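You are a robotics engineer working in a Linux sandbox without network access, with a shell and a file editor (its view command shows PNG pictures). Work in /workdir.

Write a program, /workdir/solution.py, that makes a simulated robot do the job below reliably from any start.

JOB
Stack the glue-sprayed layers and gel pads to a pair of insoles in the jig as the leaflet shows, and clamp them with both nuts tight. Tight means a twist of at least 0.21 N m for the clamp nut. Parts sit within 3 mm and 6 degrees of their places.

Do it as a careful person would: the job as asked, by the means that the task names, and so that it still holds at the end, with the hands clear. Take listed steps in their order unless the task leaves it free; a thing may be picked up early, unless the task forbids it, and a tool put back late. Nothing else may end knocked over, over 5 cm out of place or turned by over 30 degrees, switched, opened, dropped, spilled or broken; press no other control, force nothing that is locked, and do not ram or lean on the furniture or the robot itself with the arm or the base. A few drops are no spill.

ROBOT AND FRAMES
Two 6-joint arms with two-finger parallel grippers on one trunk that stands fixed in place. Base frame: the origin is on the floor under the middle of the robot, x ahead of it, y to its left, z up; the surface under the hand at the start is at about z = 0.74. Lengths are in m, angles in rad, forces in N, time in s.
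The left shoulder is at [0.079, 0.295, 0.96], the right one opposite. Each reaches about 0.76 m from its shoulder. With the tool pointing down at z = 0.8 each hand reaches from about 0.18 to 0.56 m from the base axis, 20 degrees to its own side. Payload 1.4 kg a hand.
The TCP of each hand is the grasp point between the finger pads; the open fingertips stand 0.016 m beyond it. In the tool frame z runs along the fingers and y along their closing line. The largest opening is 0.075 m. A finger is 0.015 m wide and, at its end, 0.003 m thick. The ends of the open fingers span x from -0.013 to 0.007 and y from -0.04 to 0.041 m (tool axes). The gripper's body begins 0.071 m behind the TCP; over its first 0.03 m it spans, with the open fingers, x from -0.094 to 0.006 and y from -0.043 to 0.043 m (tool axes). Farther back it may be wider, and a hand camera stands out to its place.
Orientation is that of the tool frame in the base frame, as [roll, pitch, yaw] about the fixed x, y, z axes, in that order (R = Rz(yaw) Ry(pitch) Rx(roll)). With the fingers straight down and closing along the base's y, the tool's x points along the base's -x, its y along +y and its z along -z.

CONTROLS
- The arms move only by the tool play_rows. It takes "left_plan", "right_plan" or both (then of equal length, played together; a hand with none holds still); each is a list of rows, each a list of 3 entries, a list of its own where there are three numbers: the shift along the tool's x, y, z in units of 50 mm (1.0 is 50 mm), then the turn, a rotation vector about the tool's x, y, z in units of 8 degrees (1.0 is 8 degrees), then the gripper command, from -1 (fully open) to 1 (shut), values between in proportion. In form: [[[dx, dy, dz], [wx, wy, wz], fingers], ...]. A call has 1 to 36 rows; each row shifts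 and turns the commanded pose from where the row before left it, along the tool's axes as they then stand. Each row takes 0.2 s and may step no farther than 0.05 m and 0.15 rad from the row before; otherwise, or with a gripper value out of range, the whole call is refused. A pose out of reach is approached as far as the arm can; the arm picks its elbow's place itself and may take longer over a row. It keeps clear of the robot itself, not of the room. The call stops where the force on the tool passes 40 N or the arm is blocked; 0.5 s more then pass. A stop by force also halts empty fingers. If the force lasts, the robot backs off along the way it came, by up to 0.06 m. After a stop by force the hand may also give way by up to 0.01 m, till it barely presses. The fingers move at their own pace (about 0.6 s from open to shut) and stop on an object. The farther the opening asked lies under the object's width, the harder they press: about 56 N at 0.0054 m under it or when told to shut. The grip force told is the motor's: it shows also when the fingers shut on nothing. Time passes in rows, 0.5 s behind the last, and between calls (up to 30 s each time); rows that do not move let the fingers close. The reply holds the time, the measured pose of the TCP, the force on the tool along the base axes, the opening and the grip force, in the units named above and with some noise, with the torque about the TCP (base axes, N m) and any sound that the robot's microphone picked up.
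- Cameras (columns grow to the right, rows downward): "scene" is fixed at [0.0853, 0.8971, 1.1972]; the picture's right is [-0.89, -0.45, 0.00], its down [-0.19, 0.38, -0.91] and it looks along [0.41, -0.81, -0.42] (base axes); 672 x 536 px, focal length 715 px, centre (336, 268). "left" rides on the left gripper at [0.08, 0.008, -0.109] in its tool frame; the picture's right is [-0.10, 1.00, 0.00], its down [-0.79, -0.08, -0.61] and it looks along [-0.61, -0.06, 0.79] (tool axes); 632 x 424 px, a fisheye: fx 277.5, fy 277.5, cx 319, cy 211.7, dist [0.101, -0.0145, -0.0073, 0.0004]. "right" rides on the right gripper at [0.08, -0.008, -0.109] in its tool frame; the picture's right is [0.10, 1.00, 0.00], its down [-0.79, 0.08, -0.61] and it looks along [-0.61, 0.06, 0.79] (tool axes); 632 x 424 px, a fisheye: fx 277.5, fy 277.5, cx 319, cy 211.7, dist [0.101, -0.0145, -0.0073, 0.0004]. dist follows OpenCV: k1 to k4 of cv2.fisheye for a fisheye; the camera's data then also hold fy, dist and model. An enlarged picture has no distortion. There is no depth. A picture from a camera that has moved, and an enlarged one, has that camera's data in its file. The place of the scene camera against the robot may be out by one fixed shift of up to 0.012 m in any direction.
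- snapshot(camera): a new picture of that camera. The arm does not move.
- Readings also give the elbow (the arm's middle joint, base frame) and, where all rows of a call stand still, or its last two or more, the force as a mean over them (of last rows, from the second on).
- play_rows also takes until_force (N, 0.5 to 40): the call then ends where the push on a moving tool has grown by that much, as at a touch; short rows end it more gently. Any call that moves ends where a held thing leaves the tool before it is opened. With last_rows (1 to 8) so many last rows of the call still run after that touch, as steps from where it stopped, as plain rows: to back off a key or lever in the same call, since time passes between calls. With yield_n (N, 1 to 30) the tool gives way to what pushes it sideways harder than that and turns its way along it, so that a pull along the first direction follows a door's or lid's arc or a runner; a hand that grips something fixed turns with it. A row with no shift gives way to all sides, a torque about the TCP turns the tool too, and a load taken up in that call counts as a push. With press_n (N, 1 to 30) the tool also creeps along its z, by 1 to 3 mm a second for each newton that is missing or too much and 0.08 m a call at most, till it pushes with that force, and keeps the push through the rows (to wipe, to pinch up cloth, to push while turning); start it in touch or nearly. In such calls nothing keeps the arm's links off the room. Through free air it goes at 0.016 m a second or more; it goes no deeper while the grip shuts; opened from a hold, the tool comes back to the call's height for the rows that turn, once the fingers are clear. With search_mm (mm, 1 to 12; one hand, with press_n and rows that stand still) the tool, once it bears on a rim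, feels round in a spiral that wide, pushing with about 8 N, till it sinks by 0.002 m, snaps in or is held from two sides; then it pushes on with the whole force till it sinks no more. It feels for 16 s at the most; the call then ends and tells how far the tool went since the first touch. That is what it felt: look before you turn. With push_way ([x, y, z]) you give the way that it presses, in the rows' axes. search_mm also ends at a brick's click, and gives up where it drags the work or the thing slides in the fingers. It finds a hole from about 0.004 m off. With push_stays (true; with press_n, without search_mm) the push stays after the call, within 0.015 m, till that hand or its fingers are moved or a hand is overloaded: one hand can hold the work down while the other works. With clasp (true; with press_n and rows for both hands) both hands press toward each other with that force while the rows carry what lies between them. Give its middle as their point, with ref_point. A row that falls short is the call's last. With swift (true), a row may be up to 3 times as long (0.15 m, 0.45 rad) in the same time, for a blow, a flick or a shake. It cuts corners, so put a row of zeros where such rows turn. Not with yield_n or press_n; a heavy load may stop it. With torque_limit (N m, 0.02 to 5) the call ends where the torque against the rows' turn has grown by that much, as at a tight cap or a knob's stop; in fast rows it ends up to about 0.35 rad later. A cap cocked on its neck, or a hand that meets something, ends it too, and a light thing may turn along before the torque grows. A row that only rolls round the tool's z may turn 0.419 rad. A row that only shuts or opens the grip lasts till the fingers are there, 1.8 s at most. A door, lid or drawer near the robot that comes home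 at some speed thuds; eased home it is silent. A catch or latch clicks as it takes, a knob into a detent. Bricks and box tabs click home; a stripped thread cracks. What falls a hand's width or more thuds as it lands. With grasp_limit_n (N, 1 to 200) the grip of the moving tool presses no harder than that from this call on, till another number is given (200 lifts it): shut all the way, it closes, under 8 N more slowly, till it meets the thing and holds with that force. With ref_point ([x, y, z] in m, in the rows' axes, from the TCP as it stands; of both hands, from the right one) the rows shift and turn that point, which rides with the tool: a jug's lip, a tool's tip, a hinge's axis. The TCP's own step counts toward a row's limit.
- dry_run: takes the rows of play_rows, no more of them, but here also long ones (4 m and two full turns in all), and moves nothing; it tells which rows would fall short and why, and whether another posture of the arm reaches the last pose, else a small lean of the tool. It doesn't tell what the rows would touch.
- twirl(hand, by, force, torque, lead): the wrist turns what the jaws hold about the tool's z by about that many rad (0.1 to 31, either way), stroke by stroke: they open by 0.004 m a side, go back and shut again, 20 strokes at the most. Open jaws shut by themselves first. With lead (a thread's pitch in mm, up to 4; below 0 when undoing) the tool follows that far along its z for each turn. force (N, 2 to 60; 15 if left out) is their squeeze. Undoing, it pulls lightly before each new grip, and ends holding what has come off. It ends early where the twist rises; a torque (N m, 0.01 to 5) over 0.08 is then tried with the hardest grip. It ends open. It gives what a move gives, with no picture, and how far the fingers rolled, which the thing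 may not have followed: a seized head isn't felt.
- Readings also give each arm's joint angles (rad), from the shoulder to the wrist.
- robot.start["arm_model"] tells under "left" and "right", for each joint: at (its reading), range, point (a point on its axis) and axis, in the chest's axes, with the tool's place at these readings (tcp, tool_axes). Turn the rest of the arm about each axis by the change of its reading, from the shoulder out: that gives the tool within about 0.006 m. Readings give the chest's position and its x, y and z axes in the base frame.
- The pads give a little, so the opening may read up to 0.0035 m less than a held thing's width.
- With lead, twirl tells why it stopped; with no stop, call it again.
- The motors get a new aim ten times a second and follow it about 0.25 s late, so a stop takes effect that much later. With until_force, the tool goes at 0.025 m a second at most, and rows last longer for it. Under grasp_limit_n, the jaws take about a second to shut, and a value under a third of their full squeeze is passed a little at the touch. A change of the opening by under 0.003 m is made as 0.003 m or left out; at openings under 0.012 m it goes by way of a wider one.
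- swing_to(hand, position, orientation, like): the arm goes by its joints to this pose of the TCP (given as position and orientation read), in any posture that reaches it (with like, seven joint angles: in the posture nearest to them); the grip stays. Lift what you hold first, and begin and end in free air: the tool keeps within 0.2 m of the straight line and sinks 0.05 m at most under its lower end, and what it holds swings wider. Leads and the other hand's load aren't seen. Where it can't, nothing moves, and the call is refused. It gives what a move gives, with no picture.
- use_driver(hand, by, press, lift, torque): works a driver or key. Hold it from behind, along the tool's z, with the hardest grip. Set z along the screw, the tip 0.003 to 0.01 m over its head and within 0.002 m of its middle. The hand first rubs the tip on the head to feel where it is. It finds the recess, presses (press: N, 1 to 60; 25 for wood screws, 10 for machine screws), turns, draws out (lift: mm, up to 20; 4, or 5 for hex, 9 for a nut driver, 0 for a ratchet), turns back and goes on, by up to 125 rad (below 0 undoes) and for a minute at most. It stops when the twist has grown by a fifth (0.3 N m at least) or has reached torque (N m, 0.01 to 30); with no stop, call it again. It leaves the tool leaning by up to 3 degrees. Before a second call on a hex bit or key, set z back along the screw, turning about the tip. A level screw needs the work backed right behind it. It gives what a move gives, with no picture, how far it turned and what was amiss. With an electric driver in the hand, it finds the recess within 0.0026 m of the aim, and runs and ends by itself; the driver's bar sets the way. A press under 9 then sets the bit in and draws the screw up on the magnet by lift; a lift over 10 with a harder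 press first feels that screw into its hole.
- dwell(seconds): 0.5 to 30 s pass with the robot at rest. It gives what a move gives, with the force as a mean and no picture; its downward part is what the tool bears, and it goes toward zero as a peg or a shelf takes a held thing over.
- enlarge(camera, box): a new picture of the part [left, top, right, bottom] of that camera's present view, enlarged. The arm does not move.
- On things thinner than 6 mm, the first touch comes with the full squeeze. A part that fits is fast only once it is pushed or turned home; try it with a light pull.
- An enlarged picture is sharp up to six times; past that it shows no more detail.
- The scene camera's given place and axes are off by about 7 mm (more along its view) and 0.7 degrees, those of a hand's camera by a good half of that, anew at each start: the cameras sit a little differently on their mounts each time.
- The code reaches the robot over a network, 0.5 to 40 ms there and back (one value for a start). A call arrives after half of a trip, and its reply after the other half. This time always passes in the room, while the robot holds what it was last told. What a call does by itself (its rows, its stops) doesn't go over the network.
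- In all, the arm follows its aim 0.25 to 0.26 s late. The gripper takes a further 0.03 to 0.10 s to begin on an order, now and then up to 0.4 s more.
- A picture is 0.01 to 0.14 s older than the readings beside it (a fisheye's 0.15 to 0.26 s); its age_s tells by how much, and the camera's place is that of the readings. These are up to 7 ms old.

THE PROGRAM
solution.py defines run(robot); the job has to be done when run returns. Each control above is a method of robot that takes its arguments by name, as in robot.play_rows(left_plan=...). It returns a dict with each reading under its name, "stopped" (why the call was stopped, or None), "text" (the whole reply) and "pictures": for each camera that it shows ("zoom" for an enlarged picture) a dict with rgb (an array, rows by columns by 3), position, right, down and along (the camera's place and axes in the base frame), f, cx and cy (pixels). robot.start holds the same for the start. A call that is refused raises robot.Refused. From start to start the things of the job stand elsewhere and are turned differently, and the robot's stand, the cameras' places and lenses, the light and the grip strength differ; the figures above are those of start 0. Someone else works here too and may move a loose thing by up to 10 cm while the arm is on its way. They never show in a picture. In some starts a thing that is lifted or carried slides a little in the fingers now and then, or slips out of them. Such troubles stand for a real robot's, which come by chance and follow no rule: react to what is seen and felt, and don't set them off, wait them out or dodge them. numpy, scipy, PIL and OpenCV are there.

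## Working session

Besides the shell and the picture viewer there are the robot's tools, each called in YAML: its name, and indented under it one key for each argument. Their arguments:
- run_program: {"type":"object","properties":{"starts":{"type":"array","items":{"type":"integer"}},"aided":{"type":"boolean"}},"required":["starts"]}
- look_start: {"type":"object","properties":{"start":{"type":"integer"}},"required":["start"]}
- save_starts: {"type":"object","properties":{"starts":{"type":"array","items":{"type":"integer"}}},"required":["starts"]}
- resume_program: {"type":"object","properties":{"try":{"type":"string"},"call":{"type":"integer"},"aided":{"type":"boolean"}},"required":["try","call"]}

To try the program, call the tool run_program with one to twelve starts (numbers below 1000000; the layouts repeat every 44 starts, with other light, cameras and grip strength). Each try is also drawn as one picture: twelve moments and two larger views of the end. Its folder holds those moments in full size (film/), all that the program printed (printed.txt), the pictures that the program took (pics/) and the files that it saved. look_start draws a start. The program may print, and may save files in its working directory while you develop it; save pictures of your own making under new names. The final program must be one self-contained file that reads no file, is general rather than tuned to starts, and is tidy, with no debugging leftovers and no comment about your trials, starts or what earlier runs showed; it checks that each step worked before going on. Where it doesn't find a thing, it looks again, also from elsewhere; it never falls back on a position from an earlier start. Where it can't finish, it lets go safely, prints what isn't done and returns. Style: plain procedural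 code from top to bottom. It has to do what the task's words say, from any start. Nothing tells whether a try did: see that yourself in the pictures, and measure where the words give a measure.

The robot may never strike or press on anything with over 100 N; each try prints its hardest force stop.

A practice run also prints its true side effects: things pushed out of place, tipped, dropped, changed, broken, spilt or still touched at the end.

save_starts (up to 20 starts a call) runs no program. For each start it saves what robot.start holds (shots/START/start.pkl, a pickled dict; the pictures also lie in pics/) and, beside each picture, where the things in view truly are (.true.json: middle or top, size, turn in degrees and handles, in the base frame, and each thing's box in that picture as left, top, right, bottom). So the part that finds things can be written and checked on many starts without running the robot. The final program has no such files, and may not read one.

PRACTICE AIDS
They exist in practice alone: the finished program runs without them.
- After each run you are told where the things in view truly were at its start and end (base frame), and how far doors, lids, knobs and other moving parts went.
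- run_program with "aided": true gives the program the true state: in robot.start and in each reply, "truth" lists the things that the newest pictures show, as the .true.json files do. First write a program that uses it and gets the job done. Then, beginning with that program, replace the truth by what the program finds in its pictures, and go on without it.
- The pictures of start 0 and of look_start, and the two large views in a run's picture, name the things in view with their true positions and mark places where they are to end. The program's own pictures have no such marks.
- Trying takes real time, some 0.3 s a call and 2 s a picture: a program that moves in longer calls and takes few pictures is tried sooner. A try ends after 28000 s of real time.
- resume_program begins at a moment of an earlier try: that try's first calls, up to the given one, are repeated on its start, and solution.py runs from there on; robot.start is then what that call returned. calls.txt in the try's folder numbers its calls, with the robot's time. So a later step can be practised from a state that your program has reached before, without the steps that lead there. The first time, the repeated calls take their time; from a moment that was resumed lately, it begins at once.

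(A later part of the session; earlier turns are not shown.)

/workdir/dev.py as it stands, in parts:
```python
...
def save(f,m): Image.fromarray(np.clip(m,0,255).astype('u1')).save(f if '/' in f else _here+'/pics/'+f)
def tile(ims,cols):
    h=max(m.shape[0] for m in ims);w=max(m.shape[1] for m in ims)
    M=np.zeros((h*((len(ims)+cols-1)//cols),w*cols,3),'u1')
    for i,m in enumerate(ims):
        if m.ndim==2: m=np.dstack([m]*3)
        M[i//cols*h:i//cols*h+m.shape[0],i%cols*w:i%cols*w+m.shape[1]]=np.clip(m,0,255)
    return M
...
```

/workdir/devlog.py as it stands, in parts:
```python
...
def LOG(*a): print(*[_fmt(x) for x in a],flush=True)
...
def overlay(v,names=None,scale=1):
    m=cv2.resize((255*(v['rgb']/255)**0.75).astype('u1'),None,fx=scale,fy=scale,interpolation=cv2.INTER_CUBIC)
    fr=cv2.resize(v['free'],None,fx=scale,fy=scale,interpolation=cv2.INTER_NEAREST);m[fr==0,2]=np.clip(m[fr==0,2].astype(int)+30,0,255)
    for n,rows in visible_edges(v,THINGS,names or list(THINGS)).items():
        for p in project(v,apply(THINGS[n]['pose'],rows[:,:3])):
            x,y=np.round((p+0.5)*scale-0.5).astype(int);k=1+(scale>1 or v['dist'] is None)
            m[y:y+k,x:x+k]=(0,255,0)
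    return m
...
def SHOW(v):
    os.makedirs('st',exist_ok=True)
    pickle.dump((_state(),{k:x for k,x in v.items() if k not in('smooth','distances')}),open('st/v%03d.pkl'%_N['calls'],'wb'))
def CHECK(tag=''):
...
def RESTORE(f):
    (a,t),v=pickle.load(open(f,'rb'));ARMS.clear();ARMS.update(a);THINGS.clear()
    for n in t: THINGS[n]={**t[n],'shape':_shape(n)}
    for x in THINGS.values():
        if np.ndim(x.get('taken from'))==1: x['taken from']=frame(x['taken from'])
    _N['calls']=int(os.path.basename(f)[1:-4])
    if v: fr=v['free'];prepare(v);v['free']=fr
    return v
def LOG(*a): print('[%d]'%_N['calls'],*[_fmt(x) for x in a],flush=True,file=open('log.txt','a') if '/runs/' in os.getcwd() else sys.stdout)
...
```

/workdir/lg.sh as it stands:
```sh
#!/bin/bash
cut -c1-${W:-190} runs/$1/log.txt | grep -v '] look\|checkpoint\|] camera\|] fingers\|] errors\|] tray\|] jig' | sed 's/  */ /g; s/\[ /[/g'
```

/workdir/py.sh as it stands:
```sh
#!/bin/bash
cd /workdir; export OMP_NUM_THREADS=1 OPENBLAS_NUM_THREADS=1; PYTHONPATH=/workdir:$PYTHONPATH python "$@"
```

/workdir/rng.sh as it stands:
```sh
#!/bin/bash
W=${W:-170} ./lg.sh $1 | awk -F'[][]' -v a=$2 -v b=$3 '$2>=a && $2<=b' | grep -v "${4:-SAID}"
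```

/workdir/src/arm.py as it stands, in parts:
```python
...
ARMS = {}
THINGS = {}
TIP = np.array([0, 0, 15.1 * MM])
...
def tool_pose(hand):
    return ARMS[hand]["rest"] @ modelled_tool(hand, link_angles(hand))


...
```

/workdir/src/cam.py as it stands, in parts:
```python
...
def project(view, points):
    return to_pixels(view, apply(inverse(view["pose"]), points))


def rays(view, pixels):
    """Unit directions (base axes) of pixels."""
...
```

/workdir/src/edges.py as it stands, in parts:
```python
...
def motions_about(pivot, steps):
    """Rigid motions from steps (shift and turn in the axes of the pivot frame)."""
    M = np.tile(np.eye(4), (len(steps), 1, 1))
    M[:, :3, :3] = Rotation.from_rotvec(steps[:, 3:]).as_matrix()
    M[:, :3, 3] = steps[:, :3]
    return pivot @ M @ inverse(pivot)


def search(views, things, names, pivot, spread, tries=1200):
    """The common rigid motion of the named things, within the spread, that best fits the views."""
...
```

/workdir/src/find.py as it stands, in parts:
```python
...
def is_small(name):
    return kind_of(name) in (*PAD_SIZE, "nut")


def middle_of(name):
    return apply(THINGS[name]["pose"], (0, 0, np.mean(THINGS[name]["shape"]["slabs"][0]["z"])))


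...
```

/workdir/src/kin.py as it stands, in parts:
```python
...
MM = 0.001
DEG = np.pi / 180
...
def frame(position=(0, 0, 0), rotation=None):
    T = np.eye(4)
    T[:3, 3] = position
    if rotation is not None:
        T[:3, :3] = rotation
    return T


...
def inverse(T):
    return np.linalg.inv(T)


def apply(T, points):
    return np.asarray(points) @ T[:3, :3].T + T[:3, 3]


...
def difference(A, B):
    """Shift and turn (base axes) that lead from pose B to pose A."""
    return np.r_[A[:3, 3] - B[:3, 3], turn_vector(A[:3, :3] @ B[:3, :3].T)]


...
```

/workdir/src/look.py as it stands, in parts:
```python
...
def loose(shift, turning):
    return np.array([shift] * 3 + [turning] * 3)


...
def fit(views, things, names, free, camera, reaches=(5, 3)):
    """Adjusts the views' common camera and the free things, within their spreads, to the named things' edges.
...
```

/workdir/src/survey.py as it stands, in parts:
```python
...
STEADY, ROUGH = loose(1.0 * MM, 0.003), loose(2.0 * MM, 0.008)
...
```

View /workdir/pics/b.png

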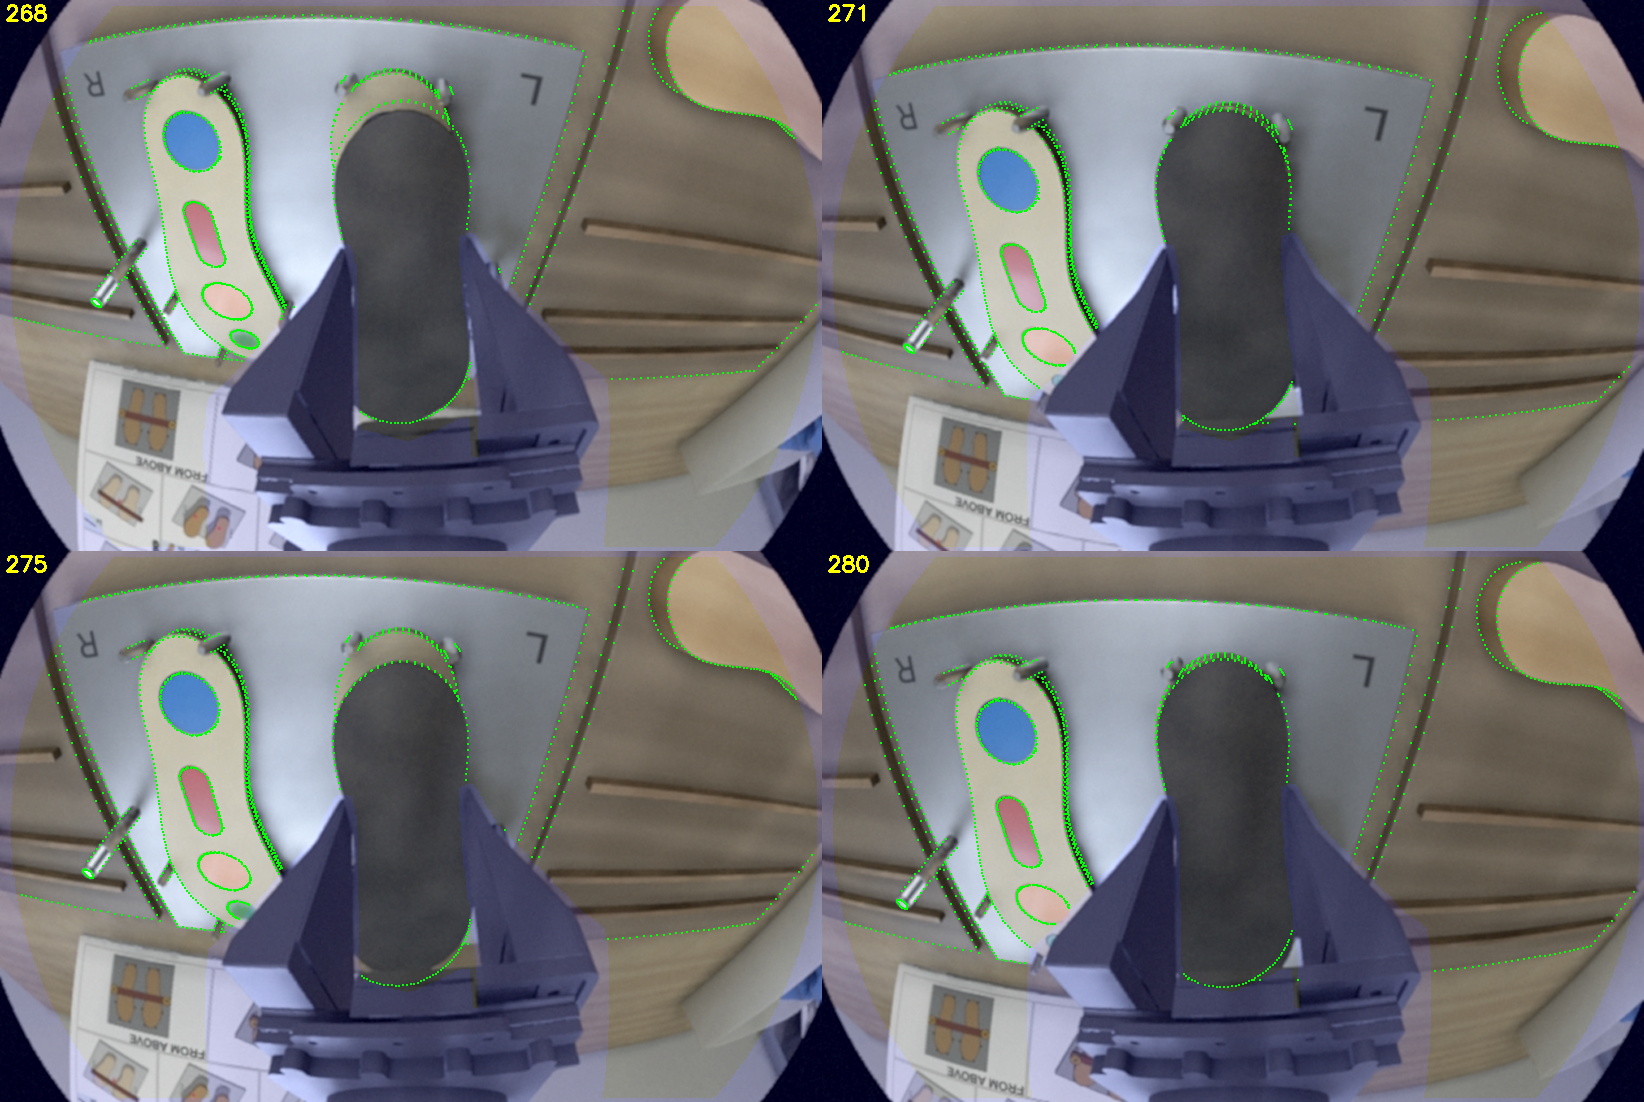

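View /workdir/pics/a.png

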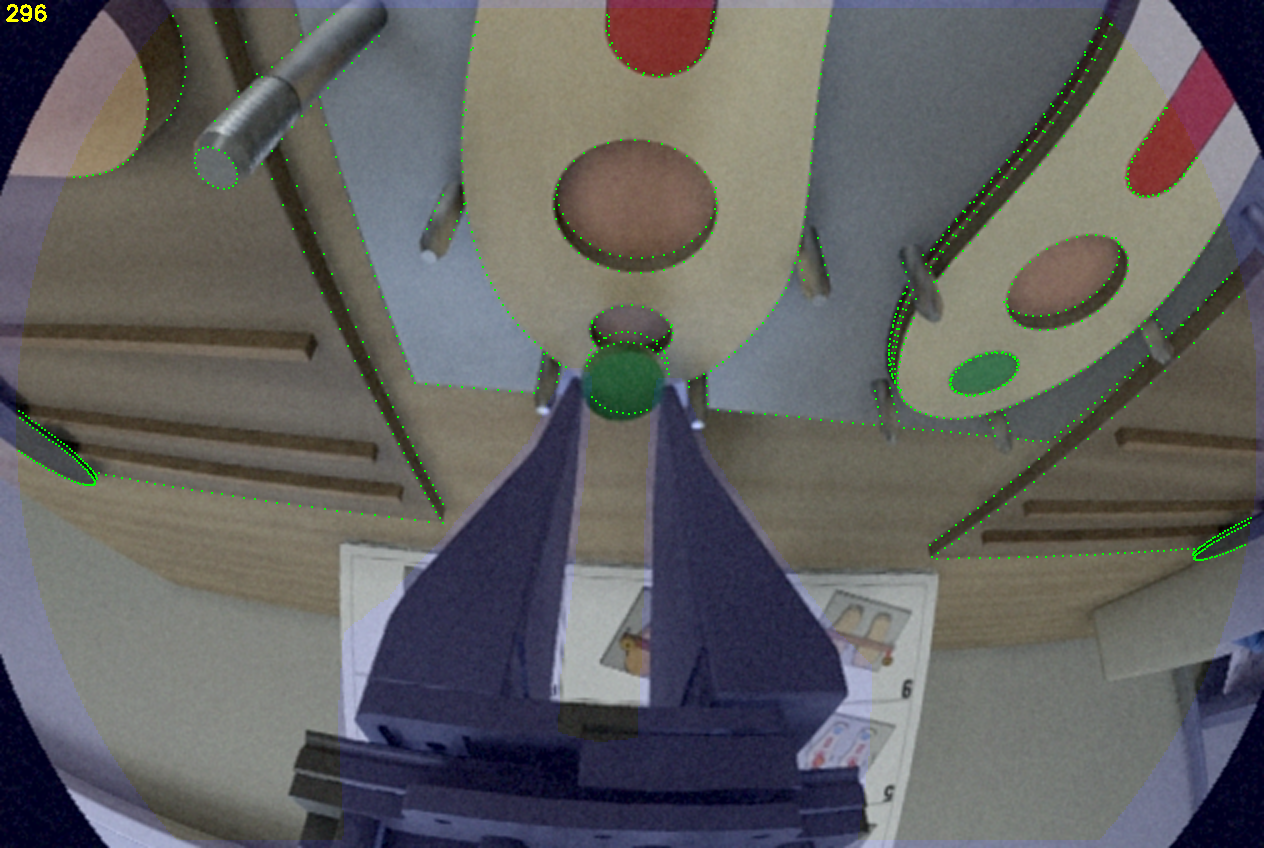

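```bash
cd /workdir; cat > /tmp/ld.py <<'E'
import re,glob,sys,collections
pat=sys.argv[1]
for f in sorted(glob.glob(f'runs/{pat}_*/log.txt')):
    out=[];last=None
    for l in open(f):
        m=re.match(r'\[(\d+)\] LOAD (\w+ ?[a-z]*) (\d+)/(\S+) \[(.*)\]',l)
        if m and m[2]!=last:
            last=m[2];o=[float(x) for x in m[5].split()]
            if m[2].split()[-1] in sys.argv[2:]: out.append('%s%s:%s(%.0f,%.0f,%.0f°)'%(m[2][0],m[2].split()[-1][:2],m[4][1:],o[0],o[2],o[4]))
    print(f[9:-8],' '.join(out).replace('-0,','0,').replace('-0°','0°'))
E
python /tmp/ld.py 045 arch heel toe ball; python /tmp/ld.py 045 board foam cover block;python /tmp/ld.py 045 bar nut
```

```text
start0 lar:.96(1,-1,0°) rar:.90(-2,0,-1°) lhe:.98(0,2,0°) rhe:.97(-2,0,-1°) lto:.94(-2,0,0°) rto:.88(-2,1,-1°) lba:.85(-2,-1,0°) rba:.00(0,1,0°)
start1 lar:.92(1,-1,0°) rar:.92(-2,0,0°) lhe:.00(2,0,0°) rhe:.78(-2,2,-2°)
start12 lar:.91(0,0,0°) rar:.92(1,-1,-1°) lhe:.97(0,0,0°) rhe:.78(2,-6,-5°)
start13 lar:.90(0,-1,0°) rar:.88(2,-3,-2°) lhe:.98(-1,0,0°) rhe:.98(0,2,0°) lto:.00(-2,2,-1°) rto:.87(0,1,0°) lba:.83(0,-1,0°) rba:.92(-1,1,0°)
start17 lar:.94(-1,0,-1°) rar:.86(-2,1,-2°) lhe:.91(-2,0,0°) rhe:.78(-5,3,-3°)
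start18 lar:.85(0,-1,1°) rar:.87(-2,0,-1°) lhe:.95(-2,1,0°) rhe:.98(-1,0,0°) lto:.94(-4,0,-1°) rto:.68(-4,5,-2°) lba:.91(-2,1,-1°) rba:.97(-1,0,0°)
start2 lar:.92(0,0,-1°) rar:.94(-1,1,-1°) lhe:.95(0,1,0°) rhe:.00(0,-1,-1°) lto:.77(-4,4,-3°) rto:.97(-1,0,-1°) lba:.97(-2,1,-1°) rba:.99(1,1,0°)
start21 lar:.96(0,1,0°) rar:.92(1,4,-2°) lhe:.97(0,1,0°) rhe:.93(-2,2,-1°) lto:.84(0,0,0°) rto:.82(-1,1,0°) lba:.88(4,0,1°) rba:.96(-3,2,-1°)
start4 lar:.90(1,-1,-1°) rar:.94(0,1,-1°) lhe:.98(1,1,0°) rhe:.98(-2,0,0°) lto:.00(0,0,0°) rto:.88(1,0,0°) lba:.97(-1,0,-1°) rba:.99(0,1,-1°)
start6 lar:.93(-1,0,-2°) rar:.94(0,2,0°) lhe:.98(1,2,-1°) rhe:.97(0,-1,0°) lto:.91(-1,1,0°) rto:.77(-1,5,-24°)
start7 lar:.96(-1,0,-1°) rar:.91(0,0,0°) lhe:.98(-1,1,0°) rhe:.98(2,3,-2°) lto:.89(-1,0,0°) rto:.89(0,1,0°) lba:.00(0,-1,0°) rba:.96(-1,0,0°)
start8 lar:.96(-1,-1,0°) rar:.93(-1,0,-1°) lhe:.98(0,2,0°) rhe:.00(0,1,0°) lto:.91(-2,1,-1°) rto:.92(0,1,0°) lba:.00(-1,0,-1°) rba:.99(-2,0,-1°)
start0 lbo:.72(0,-5,1°) rbo:.96(-2,-1,0°) lfo:.90(0,0,0°) rfo:.89(-1,-1,0°) lco:.86(-2,-1,0°) rco:.91(-1,1,0°) lbl:.94(1,0,0°) rbl:.83(0,1,0°)
start1 lbo:.98(0,0,0°) rbo:.97(-1,0,-1°) lfo:.97(-1,-2,-1°) rfo:.97(0,-3,-1°)
start12 lbo:.00(1,1,0°) rbo:.89(2,0,0°) lfo:.99(0,1,0°) rfo:.98(-3,-1,0°)
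start13 lbo:.85(0,1,0°) rbo:.81(1,1,0°) lfo:.90(0,-1,0°) rfo:.83(-1,-3,0°) lco:.81(0,0,0°)
start17 lbo:.97(1,0,0°) rbo:.97(2,2,0°) lfo:.96(0,0,0°) rfo:.93(0,0,0°)
start18 lbo:.98(0,1,0°) rbo:.96(1,0,0°) lfo:.96(0,0,0°) rfo:.98(-1,1,0°) lco:.00(-3,-1,0°) rco:.96(-1,-2,0°) lbl:.96(-3,-1,0°) rbl:.92(0,0,0°)
start2 lbo:.88(-1,-2,0°) rbo:.95(-1,0,-1°) lfo:.95(1,1,0°) rfo:.96(0,0,0°) lco:.95(1,0,0°) rco:.97(-2,-2,0°) lbl:.91(-1,0,0°) rbl:.96(0,0,0°)
start21 lbo:.83(-2,0,0°) rbo:.93(-3,0,0°) lfo:.89(-2,-3,0°) rfo:.87(-2,0,-1°) lco:.96(1,2,0°) rco:.00(1,3,0°) lbl:.86(0,1,0°) rbl:.97(-1,1,0°)
start4 lbo:.94(-1,-1,0°) rbo:.89(-1,1,0°) lfo:.95(2,0,0°) rfo:.95(1,-2,-1°) lco:.92(-1,0,0°) rco:.98(0,0,0°) lbl:.81(2,0,0°) rbl:.90(1,0,0°)
start6 lbo:.98(-2,-2,0°) rbo:.92(-3,-1,0°) lfo:.98(-3,-1,-1°) rfo:.96(-3,1,-1°)
start7 lbo:.93(-1,1,0°) rbo:.97(0,0,0°) lfo:.85(2,0,0°) rfo:.98(-2,2,-1°) lco:.96(-3,-3,0°) rco:.95(-2,3,0°) lbl:.77(1,-2,0°) rbl:.94(3,1,0°)
start8 lbo:.76(-2,-2,0°) rbo:.99(-3,2,-1°) lfo:.98(-2,1,0°) rfo:.97(0,-2,0°) lco:.93(-3,0,0°) rco:.00(0,0,0°) lbl:.81(-1,-1,0°) rbl:.87(-4,0,0°)
start0 rnu:.99(-2,0,0°) bba:.71(-2,-3,1°) bba:.91(4,-2,0°)
start1 bba:.90(1,-1,1°)
start12 rnu:.99(0,-1,0°) bba:.91(1,-4,0°)
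start13 
start17 rnu:.89(-2,0,-1°) bba:.83(-1,-1,0°)
start18 lnu:.99(1,3,0°) rnu:.98(2,3,0°) bba:.87(1,-3,0°) bba:.86(-3,1,-1°) lnu:.83(1,-1,-1°) rnu:.95(0,0,1°)
start2 bba:.87(1,-4,0°) bba:.85(-1,-1,0°) lnu:.87(1,0,-1°) rnu:.81(0,-2,1°)
start21 bba:.77(0,-3,1°) bba:.75(2,-1,0°) lnu:.75(8,-4,1°) rnu:.82(-2,0,0°)
start4 bba:.88(1,-3,0°) bba:.85(2,-2,0°) lnu:.93(0,1,0°) rnu:.81(-2,-1,0°)
start6 rnu:.99(0,0,0°) bba:.88(3,-4,0°)
start7 bba:.97(-3,-1,1°) bba:.90(2,-3,0°) lnu:.93(-1,-1,-1°) rnu:.84(-1,0,0°)
start8 bba:.91(1,0,2°) bba:.92(3,-2,0°) lnu:.97(2,0,0°) rnu:.91(0,-2,-1°)
```

```bash
cd /workdir; cat > /tmp/a.py <<'E'
from dev import *
import re
ims=[]
for f in sorted(glob.glob('runs/045_*/log.txt')):
    last=None
    for l in open(f):
        m=re.match(r'\[(\d+)\] LOAD (\w+ ?[a-z]*) (\d+)/(\S+) \[(.*)\]',l)
        if not m or m[2]==last: continue
        name=last=m[2]
        v=RESTORE(f[:-7]+'st/v%03d.pkl'%int(m[1]));hand=v['hand'];arm=ARMS[hand];thing=THINGS[name]
        prior=tool_pose(hand)@inverse(arm['grasp']);pivot=tool_pose(hand) @ frame(0.8 * TIP)
        thing['pose']=prior;t=time.time()
        motions=[search([v],THINGS,[name],pivot,[0.012, 0.002, 0.006, 0.04, 0.3, 0.1],2000)[0]]+list(motions_about(pivot,np.array([(x*MM,0,0,0,0,0) for x in (0,-2,2,-4,4,-7,7)])))
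        res=[]
        for M in motions:
            thing['pose']=M@prior
            c,s=fit([v],THINGS,[name],{name:loose(2*MM,0.03)},STEADY/1000,(5,3,3))[0][name]
            d=difference(inverse(pivot)@thing['pose']@inverse(prior)@pivot,np.eye(4))/loose(MM,DEG)
            res.append((s-0.012*np.linalg.norm(d*[1,1,1,.5,.5,.5]),s,c,d,thing['pose']))
        b=max(res,key=lambda r:r[0]);thing['pose']=b[4]
        arm['grip']=inverse(tool_pose(hand))@b[4]
        new=difference(arm["grip"] @ arm["grasp"] @ frame(TIP), frame(TIP)) / loose(MM, DEG);old=np.array([float(x) for x in m[5].split()])
        if np.linalg.norm((new-old)[:3])>2 or b[1]<0.8:
            LOG(f[9:-8],name,m[4],old,'->',b[1],new)
            c=project(v,middle_of(name)).astype(int);h=55 if is_small(name) else 165;im=overlay(v,[name],3);im=np.pad(im,((3*h,3*h),(3*h,3*h),(0,0)))[3*c[1]:3*c[1]+6*h,3*c[0]:3*c[0]+6*h]
            im=cv2.resize(im,(330,330),interpolation=cv2.INTER_AREA);cv2.putText(im,f'{f[14:-8]} {m[1]}',(3,15),0,0.5,(255,0,0),1);ims.append(im)
print(time.time()-t)
save('a.png',tile(ims[:25],5))
E
./py.sh /tmp/a.py
```

```text
[74] start0 bar 0.71 [-2.4 -0.3 -3.0 0.0 1.0 0.0] -> 0.78 [1.2 -0.0 -0.5 -0.1 4.0 -0.5]
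[108] start0 left board 0.72 [0.3 0.3 -5.0 -1.2 0.6 0.3] -> 0.78 [0.5 0.3 -5.0 -3.3 0.9 0.4]
[306] start0 right toe 0.88 [-2.2 0.1 1.0 0.0 -0.8 0.0] -> 0.94 [-4.6 0.5 4.7 -1.2 -3.7 -2.3]
[466] start0 bar 0.91 [4.0 0.2 -1.8 0.0 0.3 0.0] -> 0.90 [2.1 0.4 -0.4 -2.0 0.5 0.7]
[213] start1 right heel 0.78 [-2.5 0.1 1.5 0.0 -2.3 0.0] -> 0.68 [-0.4 -1.2 -1.4 1.6 -1.5 -0.1]
[70] start12 bar 0.91 [1.0 -0.1 -3.5 0.0 0.4 0.0] -> 0.91 [-3.6 0.1 -0.8 -0.3 1.1 0.0]
[253] start12 right heel 0.78 [1.7 -0.1 -6.3 0.0 -5.2 0.0] -> 0.98 [-2.1 0.1 -1.8 -1.4 -1.6 0.0]
[266] start17 right heel 0.78 [-4.8 -0.0 3.3 0.0 -2.8 0.0] -> 0.75 [-5.5 0.2 4.4 -5.4 -3.1 6.8]
[243] start18 right arch 0.87 [-1.9 0.0 0.1 0.0 -1.3 0.0] -> 0.89 [-3.0 -0.0 1.9 -0.7 -2.9 0.3]
[338] start18 right toe 0.68 [-4.2 0.7 5.1 0.0 -2.4 0.0] -> 0.60 [-0.2 -1.3 -1.5 0.5 -0.9 -0.1]
[260] start2 left toe 0.77 [-4.3 0.0 3.6 0.0 -3.1 0.0] -> 0.65 [-1.1 -0.9 -1.5 1.4 -0.6 -0.3]
[57] start21 bar 0.77 [-0.5 0.1 -2.6 0.0 1.0 0.0] -> 0.89 [-4.1 0.2 -1.7 0.4 1.8 -0.3]
[476] start21 bar 0.75 [2.5 0.3 -1.3 0.0 -0.2 0.0] -> 0.79 [0.1 -0.0 -1.1 1.1 -0.7 -0.5]
[181] start4 right arch 0.94 [0.0 -0.1 0.6 0.0 -0.7 0.0] -> 0.98 [-1.3 0.1 2.6 -1.2 -2.3 -1.0]
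[296] start6 right toe 0.77 [-1.4 -0.3 5.4 0.0 -24.0 0.0] -> 0.81 [0.1 -0.3 3.9 2.5 -4.2 -5.2]
[377] start7 left block 0.77 [0.6 0.4 -2.0 0.6 0.2 -1.2] -> 0.77 [0.6 0.5 -2.0 0.4 0.1 -1.1]
[419] start7 bar 0.90 [2.4 0.0 -2.8 0.0 -0.3 0.0] -> 0.83 [-0.7 0.2 -0.5 -0.7 0.0 0.6]
0.23677730560302734
```

View /workdir/pics/a.png

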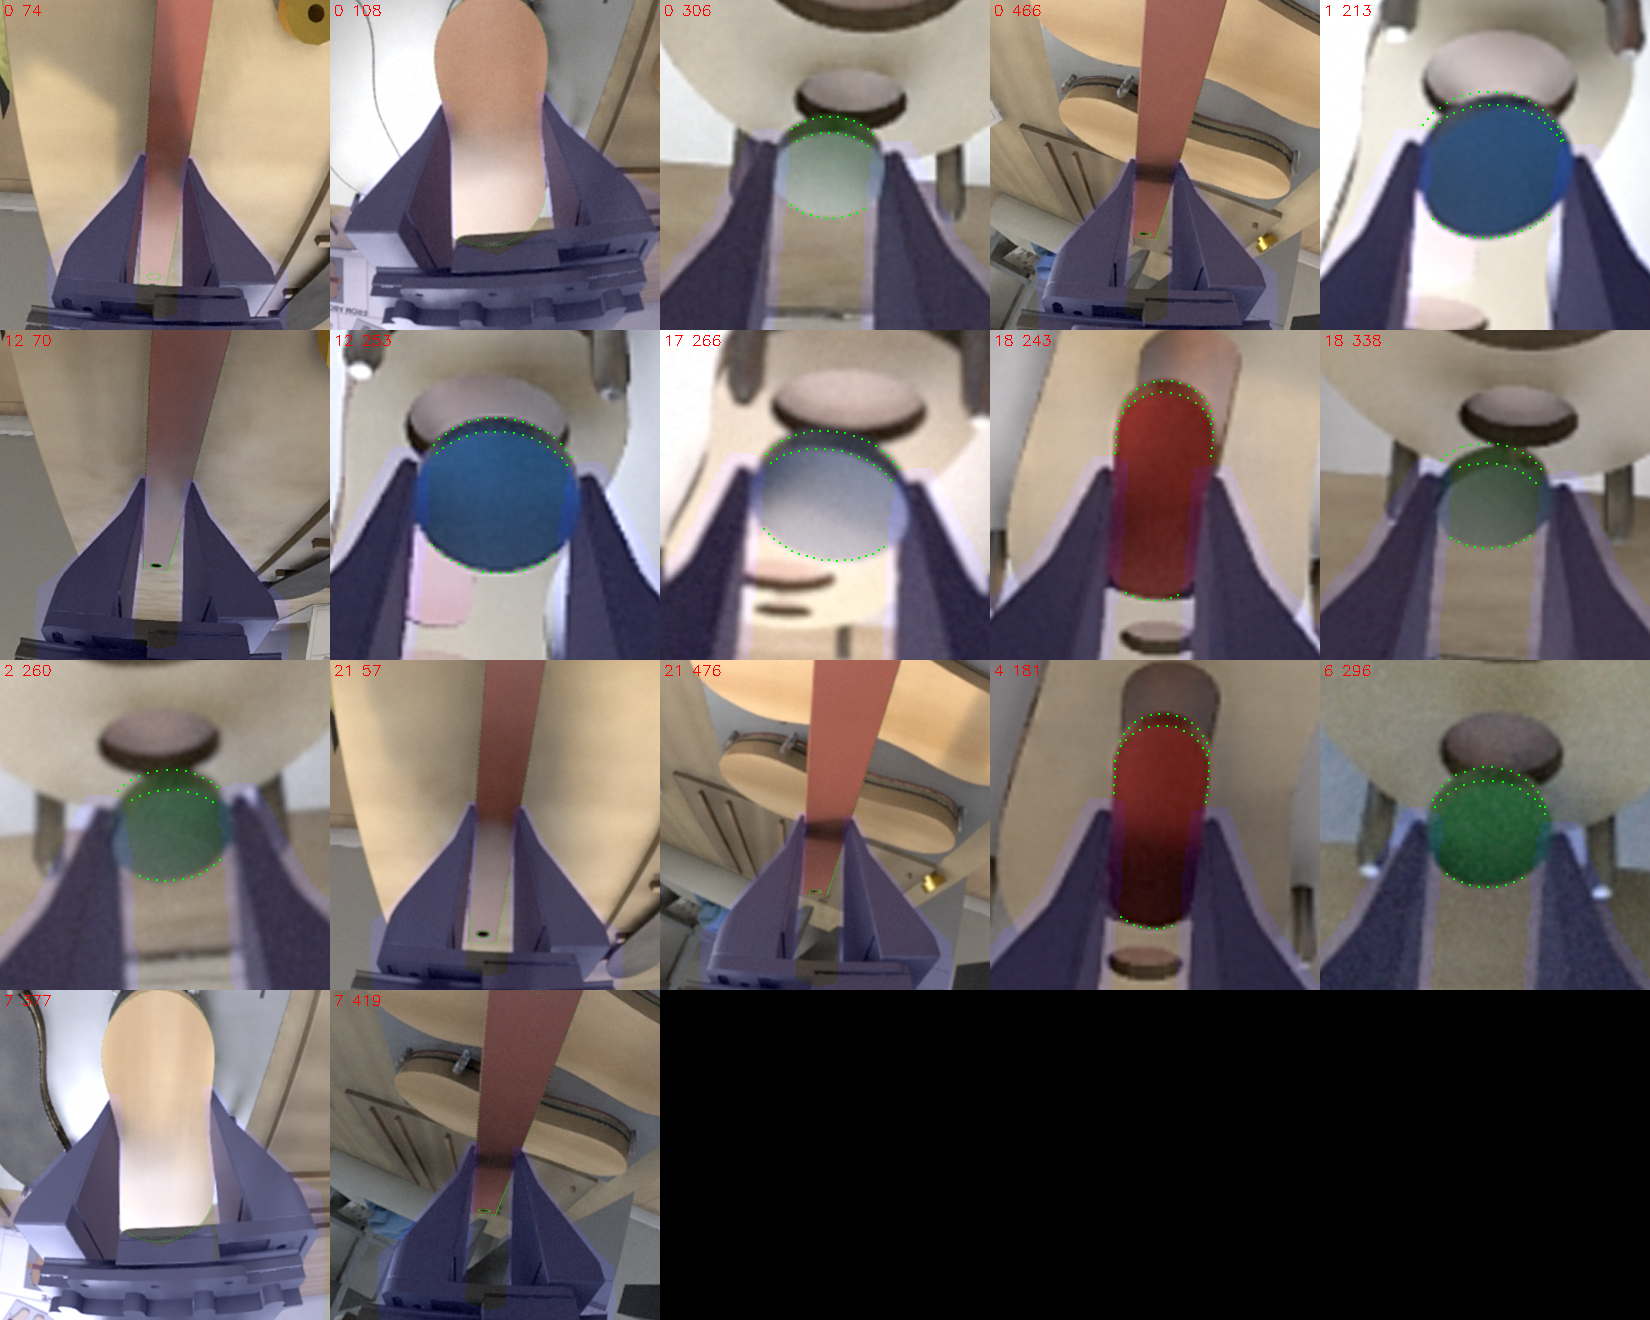

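```bash
cd /workdir; cat > /tmp/a.py <<'E'
from dev import *
ims=[]
for k in (268,271,275,280,284):
        name='left cover'
        v=RESTORE('runs/045_start13/st/v%03d.pkl'%k);hand=v['hand'];arm=ARMS[hand];thing=THINGS[name]
        prior=tool_pose(hand)@inverse(arm['grasp']);pivot=tool_pose(hand) @ frame(0.8 * TIP)
        thing['pose']=prior;t=time.time()
        motions=[search([v],THINGS,[name],pivot,[0.012, 0.002, 0.006, 0.04, 0.3, 0.1],2000)[0]]+list(motions_about(pivot,np.array([(x*MM,0,0,0,p*DEG,0) for x in (0,-3,3) for p in (0,-3,3)])))
        res=[]
        for M in motions:
            thing['pose']=M@prior
            c,s=fit([v],THINGS,[name],{name:loose(2*MM,0.03)},STEADY/1000,(5,3,3))[0][name]
            d=difference(inverse(pivot)@thing['pose']@inverse(prior)@pivot,np.eye(4))/loose(MM,DEG)
            res.append((s-0.012*np.linalg.norm(d*[1,1,1,.5,.5,.5]),s,c,d,thing['pose']))
        res.sort(key=lambda r:-r[0]);LOG(*[r[:4] for r in res[:3]]);thing['pose']=res[0][4]
        ims.append(overlay(v,[name],2)[100:740,480:770]);ims.append(cv2.resize((255*(v['rgb']/255)**0.5).astype('u1'),None,fx=2,fy=2)[100:740,480:770])
save('a.png',tile(ims[::2]+ims[1::2],5))
E
./py.sh /tmp/a.py
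```

```text
[268] 0.81/0.82/116/[0.3 0.1 -0.2 -0.7 0.1 0.4] 0.80/0.81/116/[0.2 0.1 -0.2 -0.7 0.1 0.4] 0.80/0.81/116/[0.2 0.1 -0.2 -0.8 0.0 0.4]
[271] 0.62/0.64/90/[-0.2 -0.1 -0.4 0.8 -3.1 -0.4] 0.60/0.65/106/[2.3 0.8 -2.7 2.2 -2.6 0.1] 0.58/0.60/90/[-0.3 -0.1 -0.3 -0.2 -2.8 -0.5]
[275] 0.86/0.87/114/[-0.1 -0.1 -0.2 -1.0 -0.3 -0.6] 0.85/0.85/114/[-0.2 0.0 -0.1 -0.2 -0.2 -0.8] 0.85/0.85/114/[-0.1 0.0 -0.1 -0.2 -0.2 -0.8]
[280] 0.63/0.68/90/[-0.5 0.1 3.4 -1.4 0.1 -1.5] 0.55/0.60/85/[-0.3 -0.8 4.0 -0.2 -0.6 0.3] 0.52/0.56/94/[1.6 0.6 1.4 -0.5 -5.9 -2.7]
[284] 0.68/0.71/105/[-0.6 0.1 1.8 -0.2 -5.0 -1.5] 0.66/0.71/100/[-0.7 0.9 2.1 1.0 -5.6 -3.0] 0.62/0.66/111/[-0.6 0.0 2.2 -0.3 -4.3 -1.3]
```

View /workdir/pics/a.png

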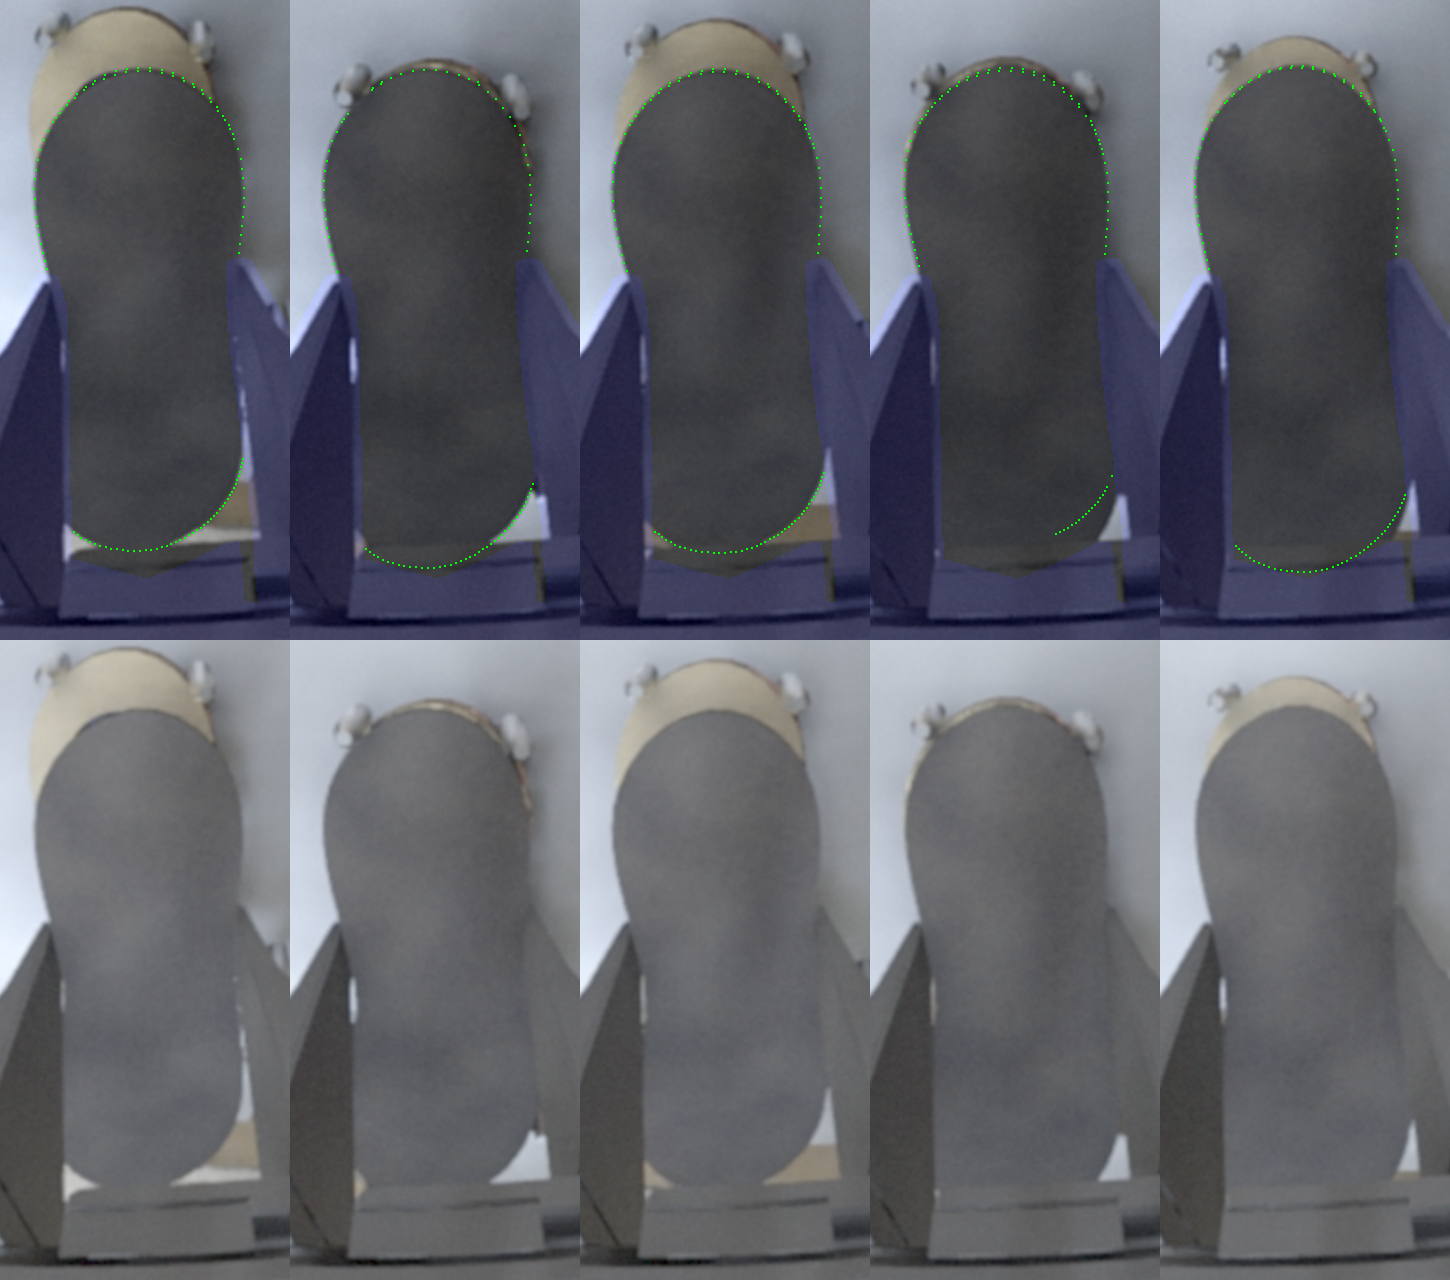

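```bash
cd /workdir; cat > /tmp/a.py <<'E'
from dev import *
for f,px in (('runs/045_start13/st/v275.pkl',[(275,323),(365,319.5)]),('runs/045_start6/st/v296.pkl',[(260,350),(355,353)])):
    v=RESTORE(f);T=inverse(tool_pose(v['hand']));e=apply(T,v['pose'][:3,3]);d=rays(v,px)@T[:3,:3].T
    print((e+d*((-0.045-e[0])/d[:,:1]))*1000)
E
./py.sh /tmp/a.py; ./rng.sh 045_start0 396 552 'seed\|hover\|slip\|settled' | cut -c1-150; ./rng.sh 045_start7 668 700 'settled'
```

```text
[[-45.    -23.664 -35.637]
 [-45.     23.373 -36.247]]
[[-45.    -18.025 -43.129]
 [-45.     25.728 -42.015]]
[396] grasp right cover 6.00 0.00
[398] BEFORE right cover 217/0.94
[400] GRIP right cover 47.60
[403] FOLLOW right tray 270 0.47 [-16.7 15.9 0.0 0.0 0.0 5.5]
[403] FOLLOW right tray 256 0.75 [-11.1 39.5 -0.0 -0.0 -0.0 10.3]
[403] MISHAP the right tray has moved
[407] LOAD right cover 117/0.91 [-1.0 0.0 1.0 0.5 -0.2 2.1] 47.60
[410] LOAD right cover 109/0.86 [-1.0 0.0 0.9 0.7 -0.1 2.1] 47.60
[410] DOWN right cover [-2.4 0.2 2.6 -0.6 0.3 -0.1] [24.2 25.0]
[413] PLACED right cover [-2.9 -0.1 -0.0 0.0 0.0 -0.4] 206/0.81
[414] grasp left block 0.00 0.00
[416] BEFORE left block 208/1.00
[420] GRIP left block 48.10
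[423] LOAD left block 82/0.94 [0.6 0.2 -0.1 -0.2 -0.2 -0.5] 48.10
[426] LOAD left block 85/0.76 [0.6 0.2 0.0 -0.5 0.1 -0.6] 47.90
[426] DOWN left block [-1.6 1.3 0.4 0.0 0.2 0.0] [25.0 25.8]
[429] PLACED left block [-1.0 1.4 -0.0 -0.0 0.0 -0.0] 207/0.87
[430] grasp right block 6.00 0.00
[432] BEFORE right block 215/0.98
[434] GRIP right block 47.90
[435] SAID (stopped in row 7 (right hand): the held thing left the tool; the commanded pose is now the measured one)
[435] MISHAP stopped in row 7 (right hand): the held thing left the tool; the commanded pose is now the measured one
[444] EXAMINE right block (0.18 0.19) [-1.4 -0.2 11.5] 0.90 478 0.94 [397 -171 9.1] lean 0.90 -78.93
[444] level 0.86 [10.8 1.8 -6.2]
[444] grasp right block 6.00 0.00
[447] BEFORE right block 216/0.97
[449] GRIP right block 47.80
[452] LOAD right block 115/0.83 [-0.3 0.0 0.8 -0.0 -0.5 0.9] 47.80
[454] LOAD right block 111/0.81 [-0.3 0.1 0.7 -0.0 -0.6 0.8] 47.80
[454] DOWN right block [-1.7 0.7 2.1 -0.1 -0.1 0.4] [27.3 27.0]
[457] PLACED right block [-1.3 0.7 0.0 -0.0 -0.0 0.4] 214/0.86
[457] grasp bar 26.00 0.00
[459] BEFORE bar 196/0.77
[461] GRIP bar 21.40
[466] LOAD bar 127/0.91 [4.0 0.2 -1.8 0.0 0.3 0.0] 21.40
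[467] WATCH bar:244/0.91 [3.0 0.2 -1.7 -2.5 -0.3 1.2]
[469] LOAD bar 126/0.91 [6.8 0.0 -3.8 0.0 -0.1 0.0] 21.40
[470] WATCH bar:253/0.86 [-1.1 -0.0 0.1 -0.3 -0.3 0.1]
[478] wiggle [-0.3 -2.0 0.9 -0.1 0.1 -0.2]
[481] PLACED bar [-0.0 -1.0 -0.0 0.2 -1.0 -0.1] [1.6 -1.6] 166/0.86
[482] nut grasp 9.17 40.00 46.74
[483] SAID (left hand out of reach, approached as far as the arm can: row 21 (row 21: the arm would meet the robot's body; short by 0.008 m and 0.017 
[484] BEFORE left nut 127/0.76
[486] SAID (left hand out of reach, approached as far as the arm can: row 1 (row 1: the arm would meet the robot's body; short by 0.007 m and 0.0 rad)
[487] SAID (left hand out of reach, approached as far as the arm can: row 1 (row 1: the arm would meet the robot's body; short by 0.004 m and 0.0 rad)
[490] GRIP left nut 15.00
[491] MISHAP the fingers missed the left nut
[497] FOLLOW jig 510 0.33 [-5.7 -1.6 0.0 -0.0 -0.0 -4.7]
[497] FOLLOW jig 513 0.36 [-6.5 -2.7 0.0 0.0 0.0 -5.0]
[501] EXAMINE left nut (0.49 0.51) [-0.7 -0.6 0.3] 0.58 278 0.58 [325 256 9.5] lean 47.31 -122.07
[505] FOLLOW jig 521 0.37 [-5.4 2.8 0.0 -0.0 -0.0 -1.7]
[505] FOLLOW jig 547 0.39 [-8.3 4.0 0.0 -0.0 -0.0 -2.8]
[509] EXAMINE left nut (0.48 0.52) [-2.0 0.2 5.5] 0.53 279 0.56 [325 257 9.4] lean 47.17 -160.00
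[513] FOLLOW jig 495 0.35 [-15.1 -1.4 0.0 -0.0 -0.0 -5.7]
[513] FOLLOW jig 463 0.34 [-12.9 -3.8 -0.0 0.0 0.0 -5.8]
[517] EXAMINE left nut (0.51 0.51) [-1.5 0.6 5.4] 0.58 279 0.59 [324 256 9.2] lean 47.39 -159.63
[523] EXAMINE left nut (0.02 0.04) [11.4 -5.6 1.8] 0.25 368 0.20 [367 104 43.1] lean 91.74 125.27
[527] FOLLOW jig 459 0.40 [-1.3 1.4 0.0 -0.0 -0.0 0.1]
[527] FOLLOW jig 462 0.40 [-1.8 1.7 -0.0 -0.0 -0.0 0.1]
[531] EXAMINE left nut (0.50 0.52) [-0.3 -0.6 1.6] 0.70 279 0.62 [323 256 6.9] lean 47.10 -159.22
[531] nut grasp 9.48 40.00 47.10
[533] BEFORE left nut 114/0.85
[535] SAID (left hand out of reach, approached as far as the arm can: row 1 (row 1: the arm would meet the robot's body; short by 0.017 m and 0.017 ra
[536] SAID (left hand out of reach, approached as far as the arm can: row 1 (row 1: the arm would meet the robot's body; short by 0.015 m and 0.017 ra
[537] SAID (left hand out of reach, approached as far as the arm can: row 1 (row 1: the arm would meet the robot's body; short by 0.017 m and 0.017 ra
[538] SAID (left hand out of reach, approached as far as the arm can: row 1 (row 1: the arm would meet the robot's body; short by 0.015 m and 0.017 ra
[539] SAID (left hand out of reach, approached as far as the arm can: row 1 (row 1: the arm would meet the robot's body; short by 0.013 m and 0.017 ra
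[540] SAID (left hand out of reach, approached as far as the arm can: row 1 (row 1: the arm would meet the robot's body; short by 0.012 m and 0.035 ra
[541] SAID (left hand out of reach, approached as far as the arm can: row 1 (row 1: the arm would meet the robot's body; short by 0.011 m and 0.035 ra
[542] GRIP left nut 0.00
[543] MISHAP the fingers missed the left nut
[547] SAID (left hand out of reach, approached as far as the arm can: row 1 (row 1: joint 4 at its end (1 is at the shoulder); short by 0.044 m and 0.
[550] SAID (left hand out of reach, approached as far as the arm can: row 1 (row 1: joint 4 at its end (1 is at the shoulder); short by 0.038 m and 0.
[551] FOLLOW jig 1886 0.39 [-21.2 -13.8 0.0 -0.0 -0.0 -6.7]
[551] FOLLOW jig 1980 0.61 [-34.6 -5.4 -0.0 -0.0 0.0 -3.6]
[552] EXAMINE left nut (0.34 0.34) [10.0 -6.8 -0.3] 0.86 72 1.00 [294 302 70.5] lean 90.73 99.20
[552] MISHAP the left hand can't reach the left nut
[668] stroke 27.00 [5.6 -5.1 -0.6] 0.27 [4.0 -0.4 -0.3]
[673] SAID (stopped in row 21 (left hand): the held thing left the tool; the commanded pose is now the measured one)
[677] NUT 133/0.74 [-2.6 -0.1 50.5] [500 8.0] 0.55 0.07 39.26
[686] TWISTS (0.21 0.47 0.58 0.52 0.42 0.39 0.13 0.03)
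[689] SAID (stopped in row 11 (left hand): the held thing left the tool; the commanded pose is now the measured one)
[693] NUT 133/0.83 [-1.7 0.8 50.6] [500 7.4] 0.57 0.38 39.49
[697] TWISTS (0.18 0.51 0.63)
[698] UNFINISHED the left nut jams on its stud
```

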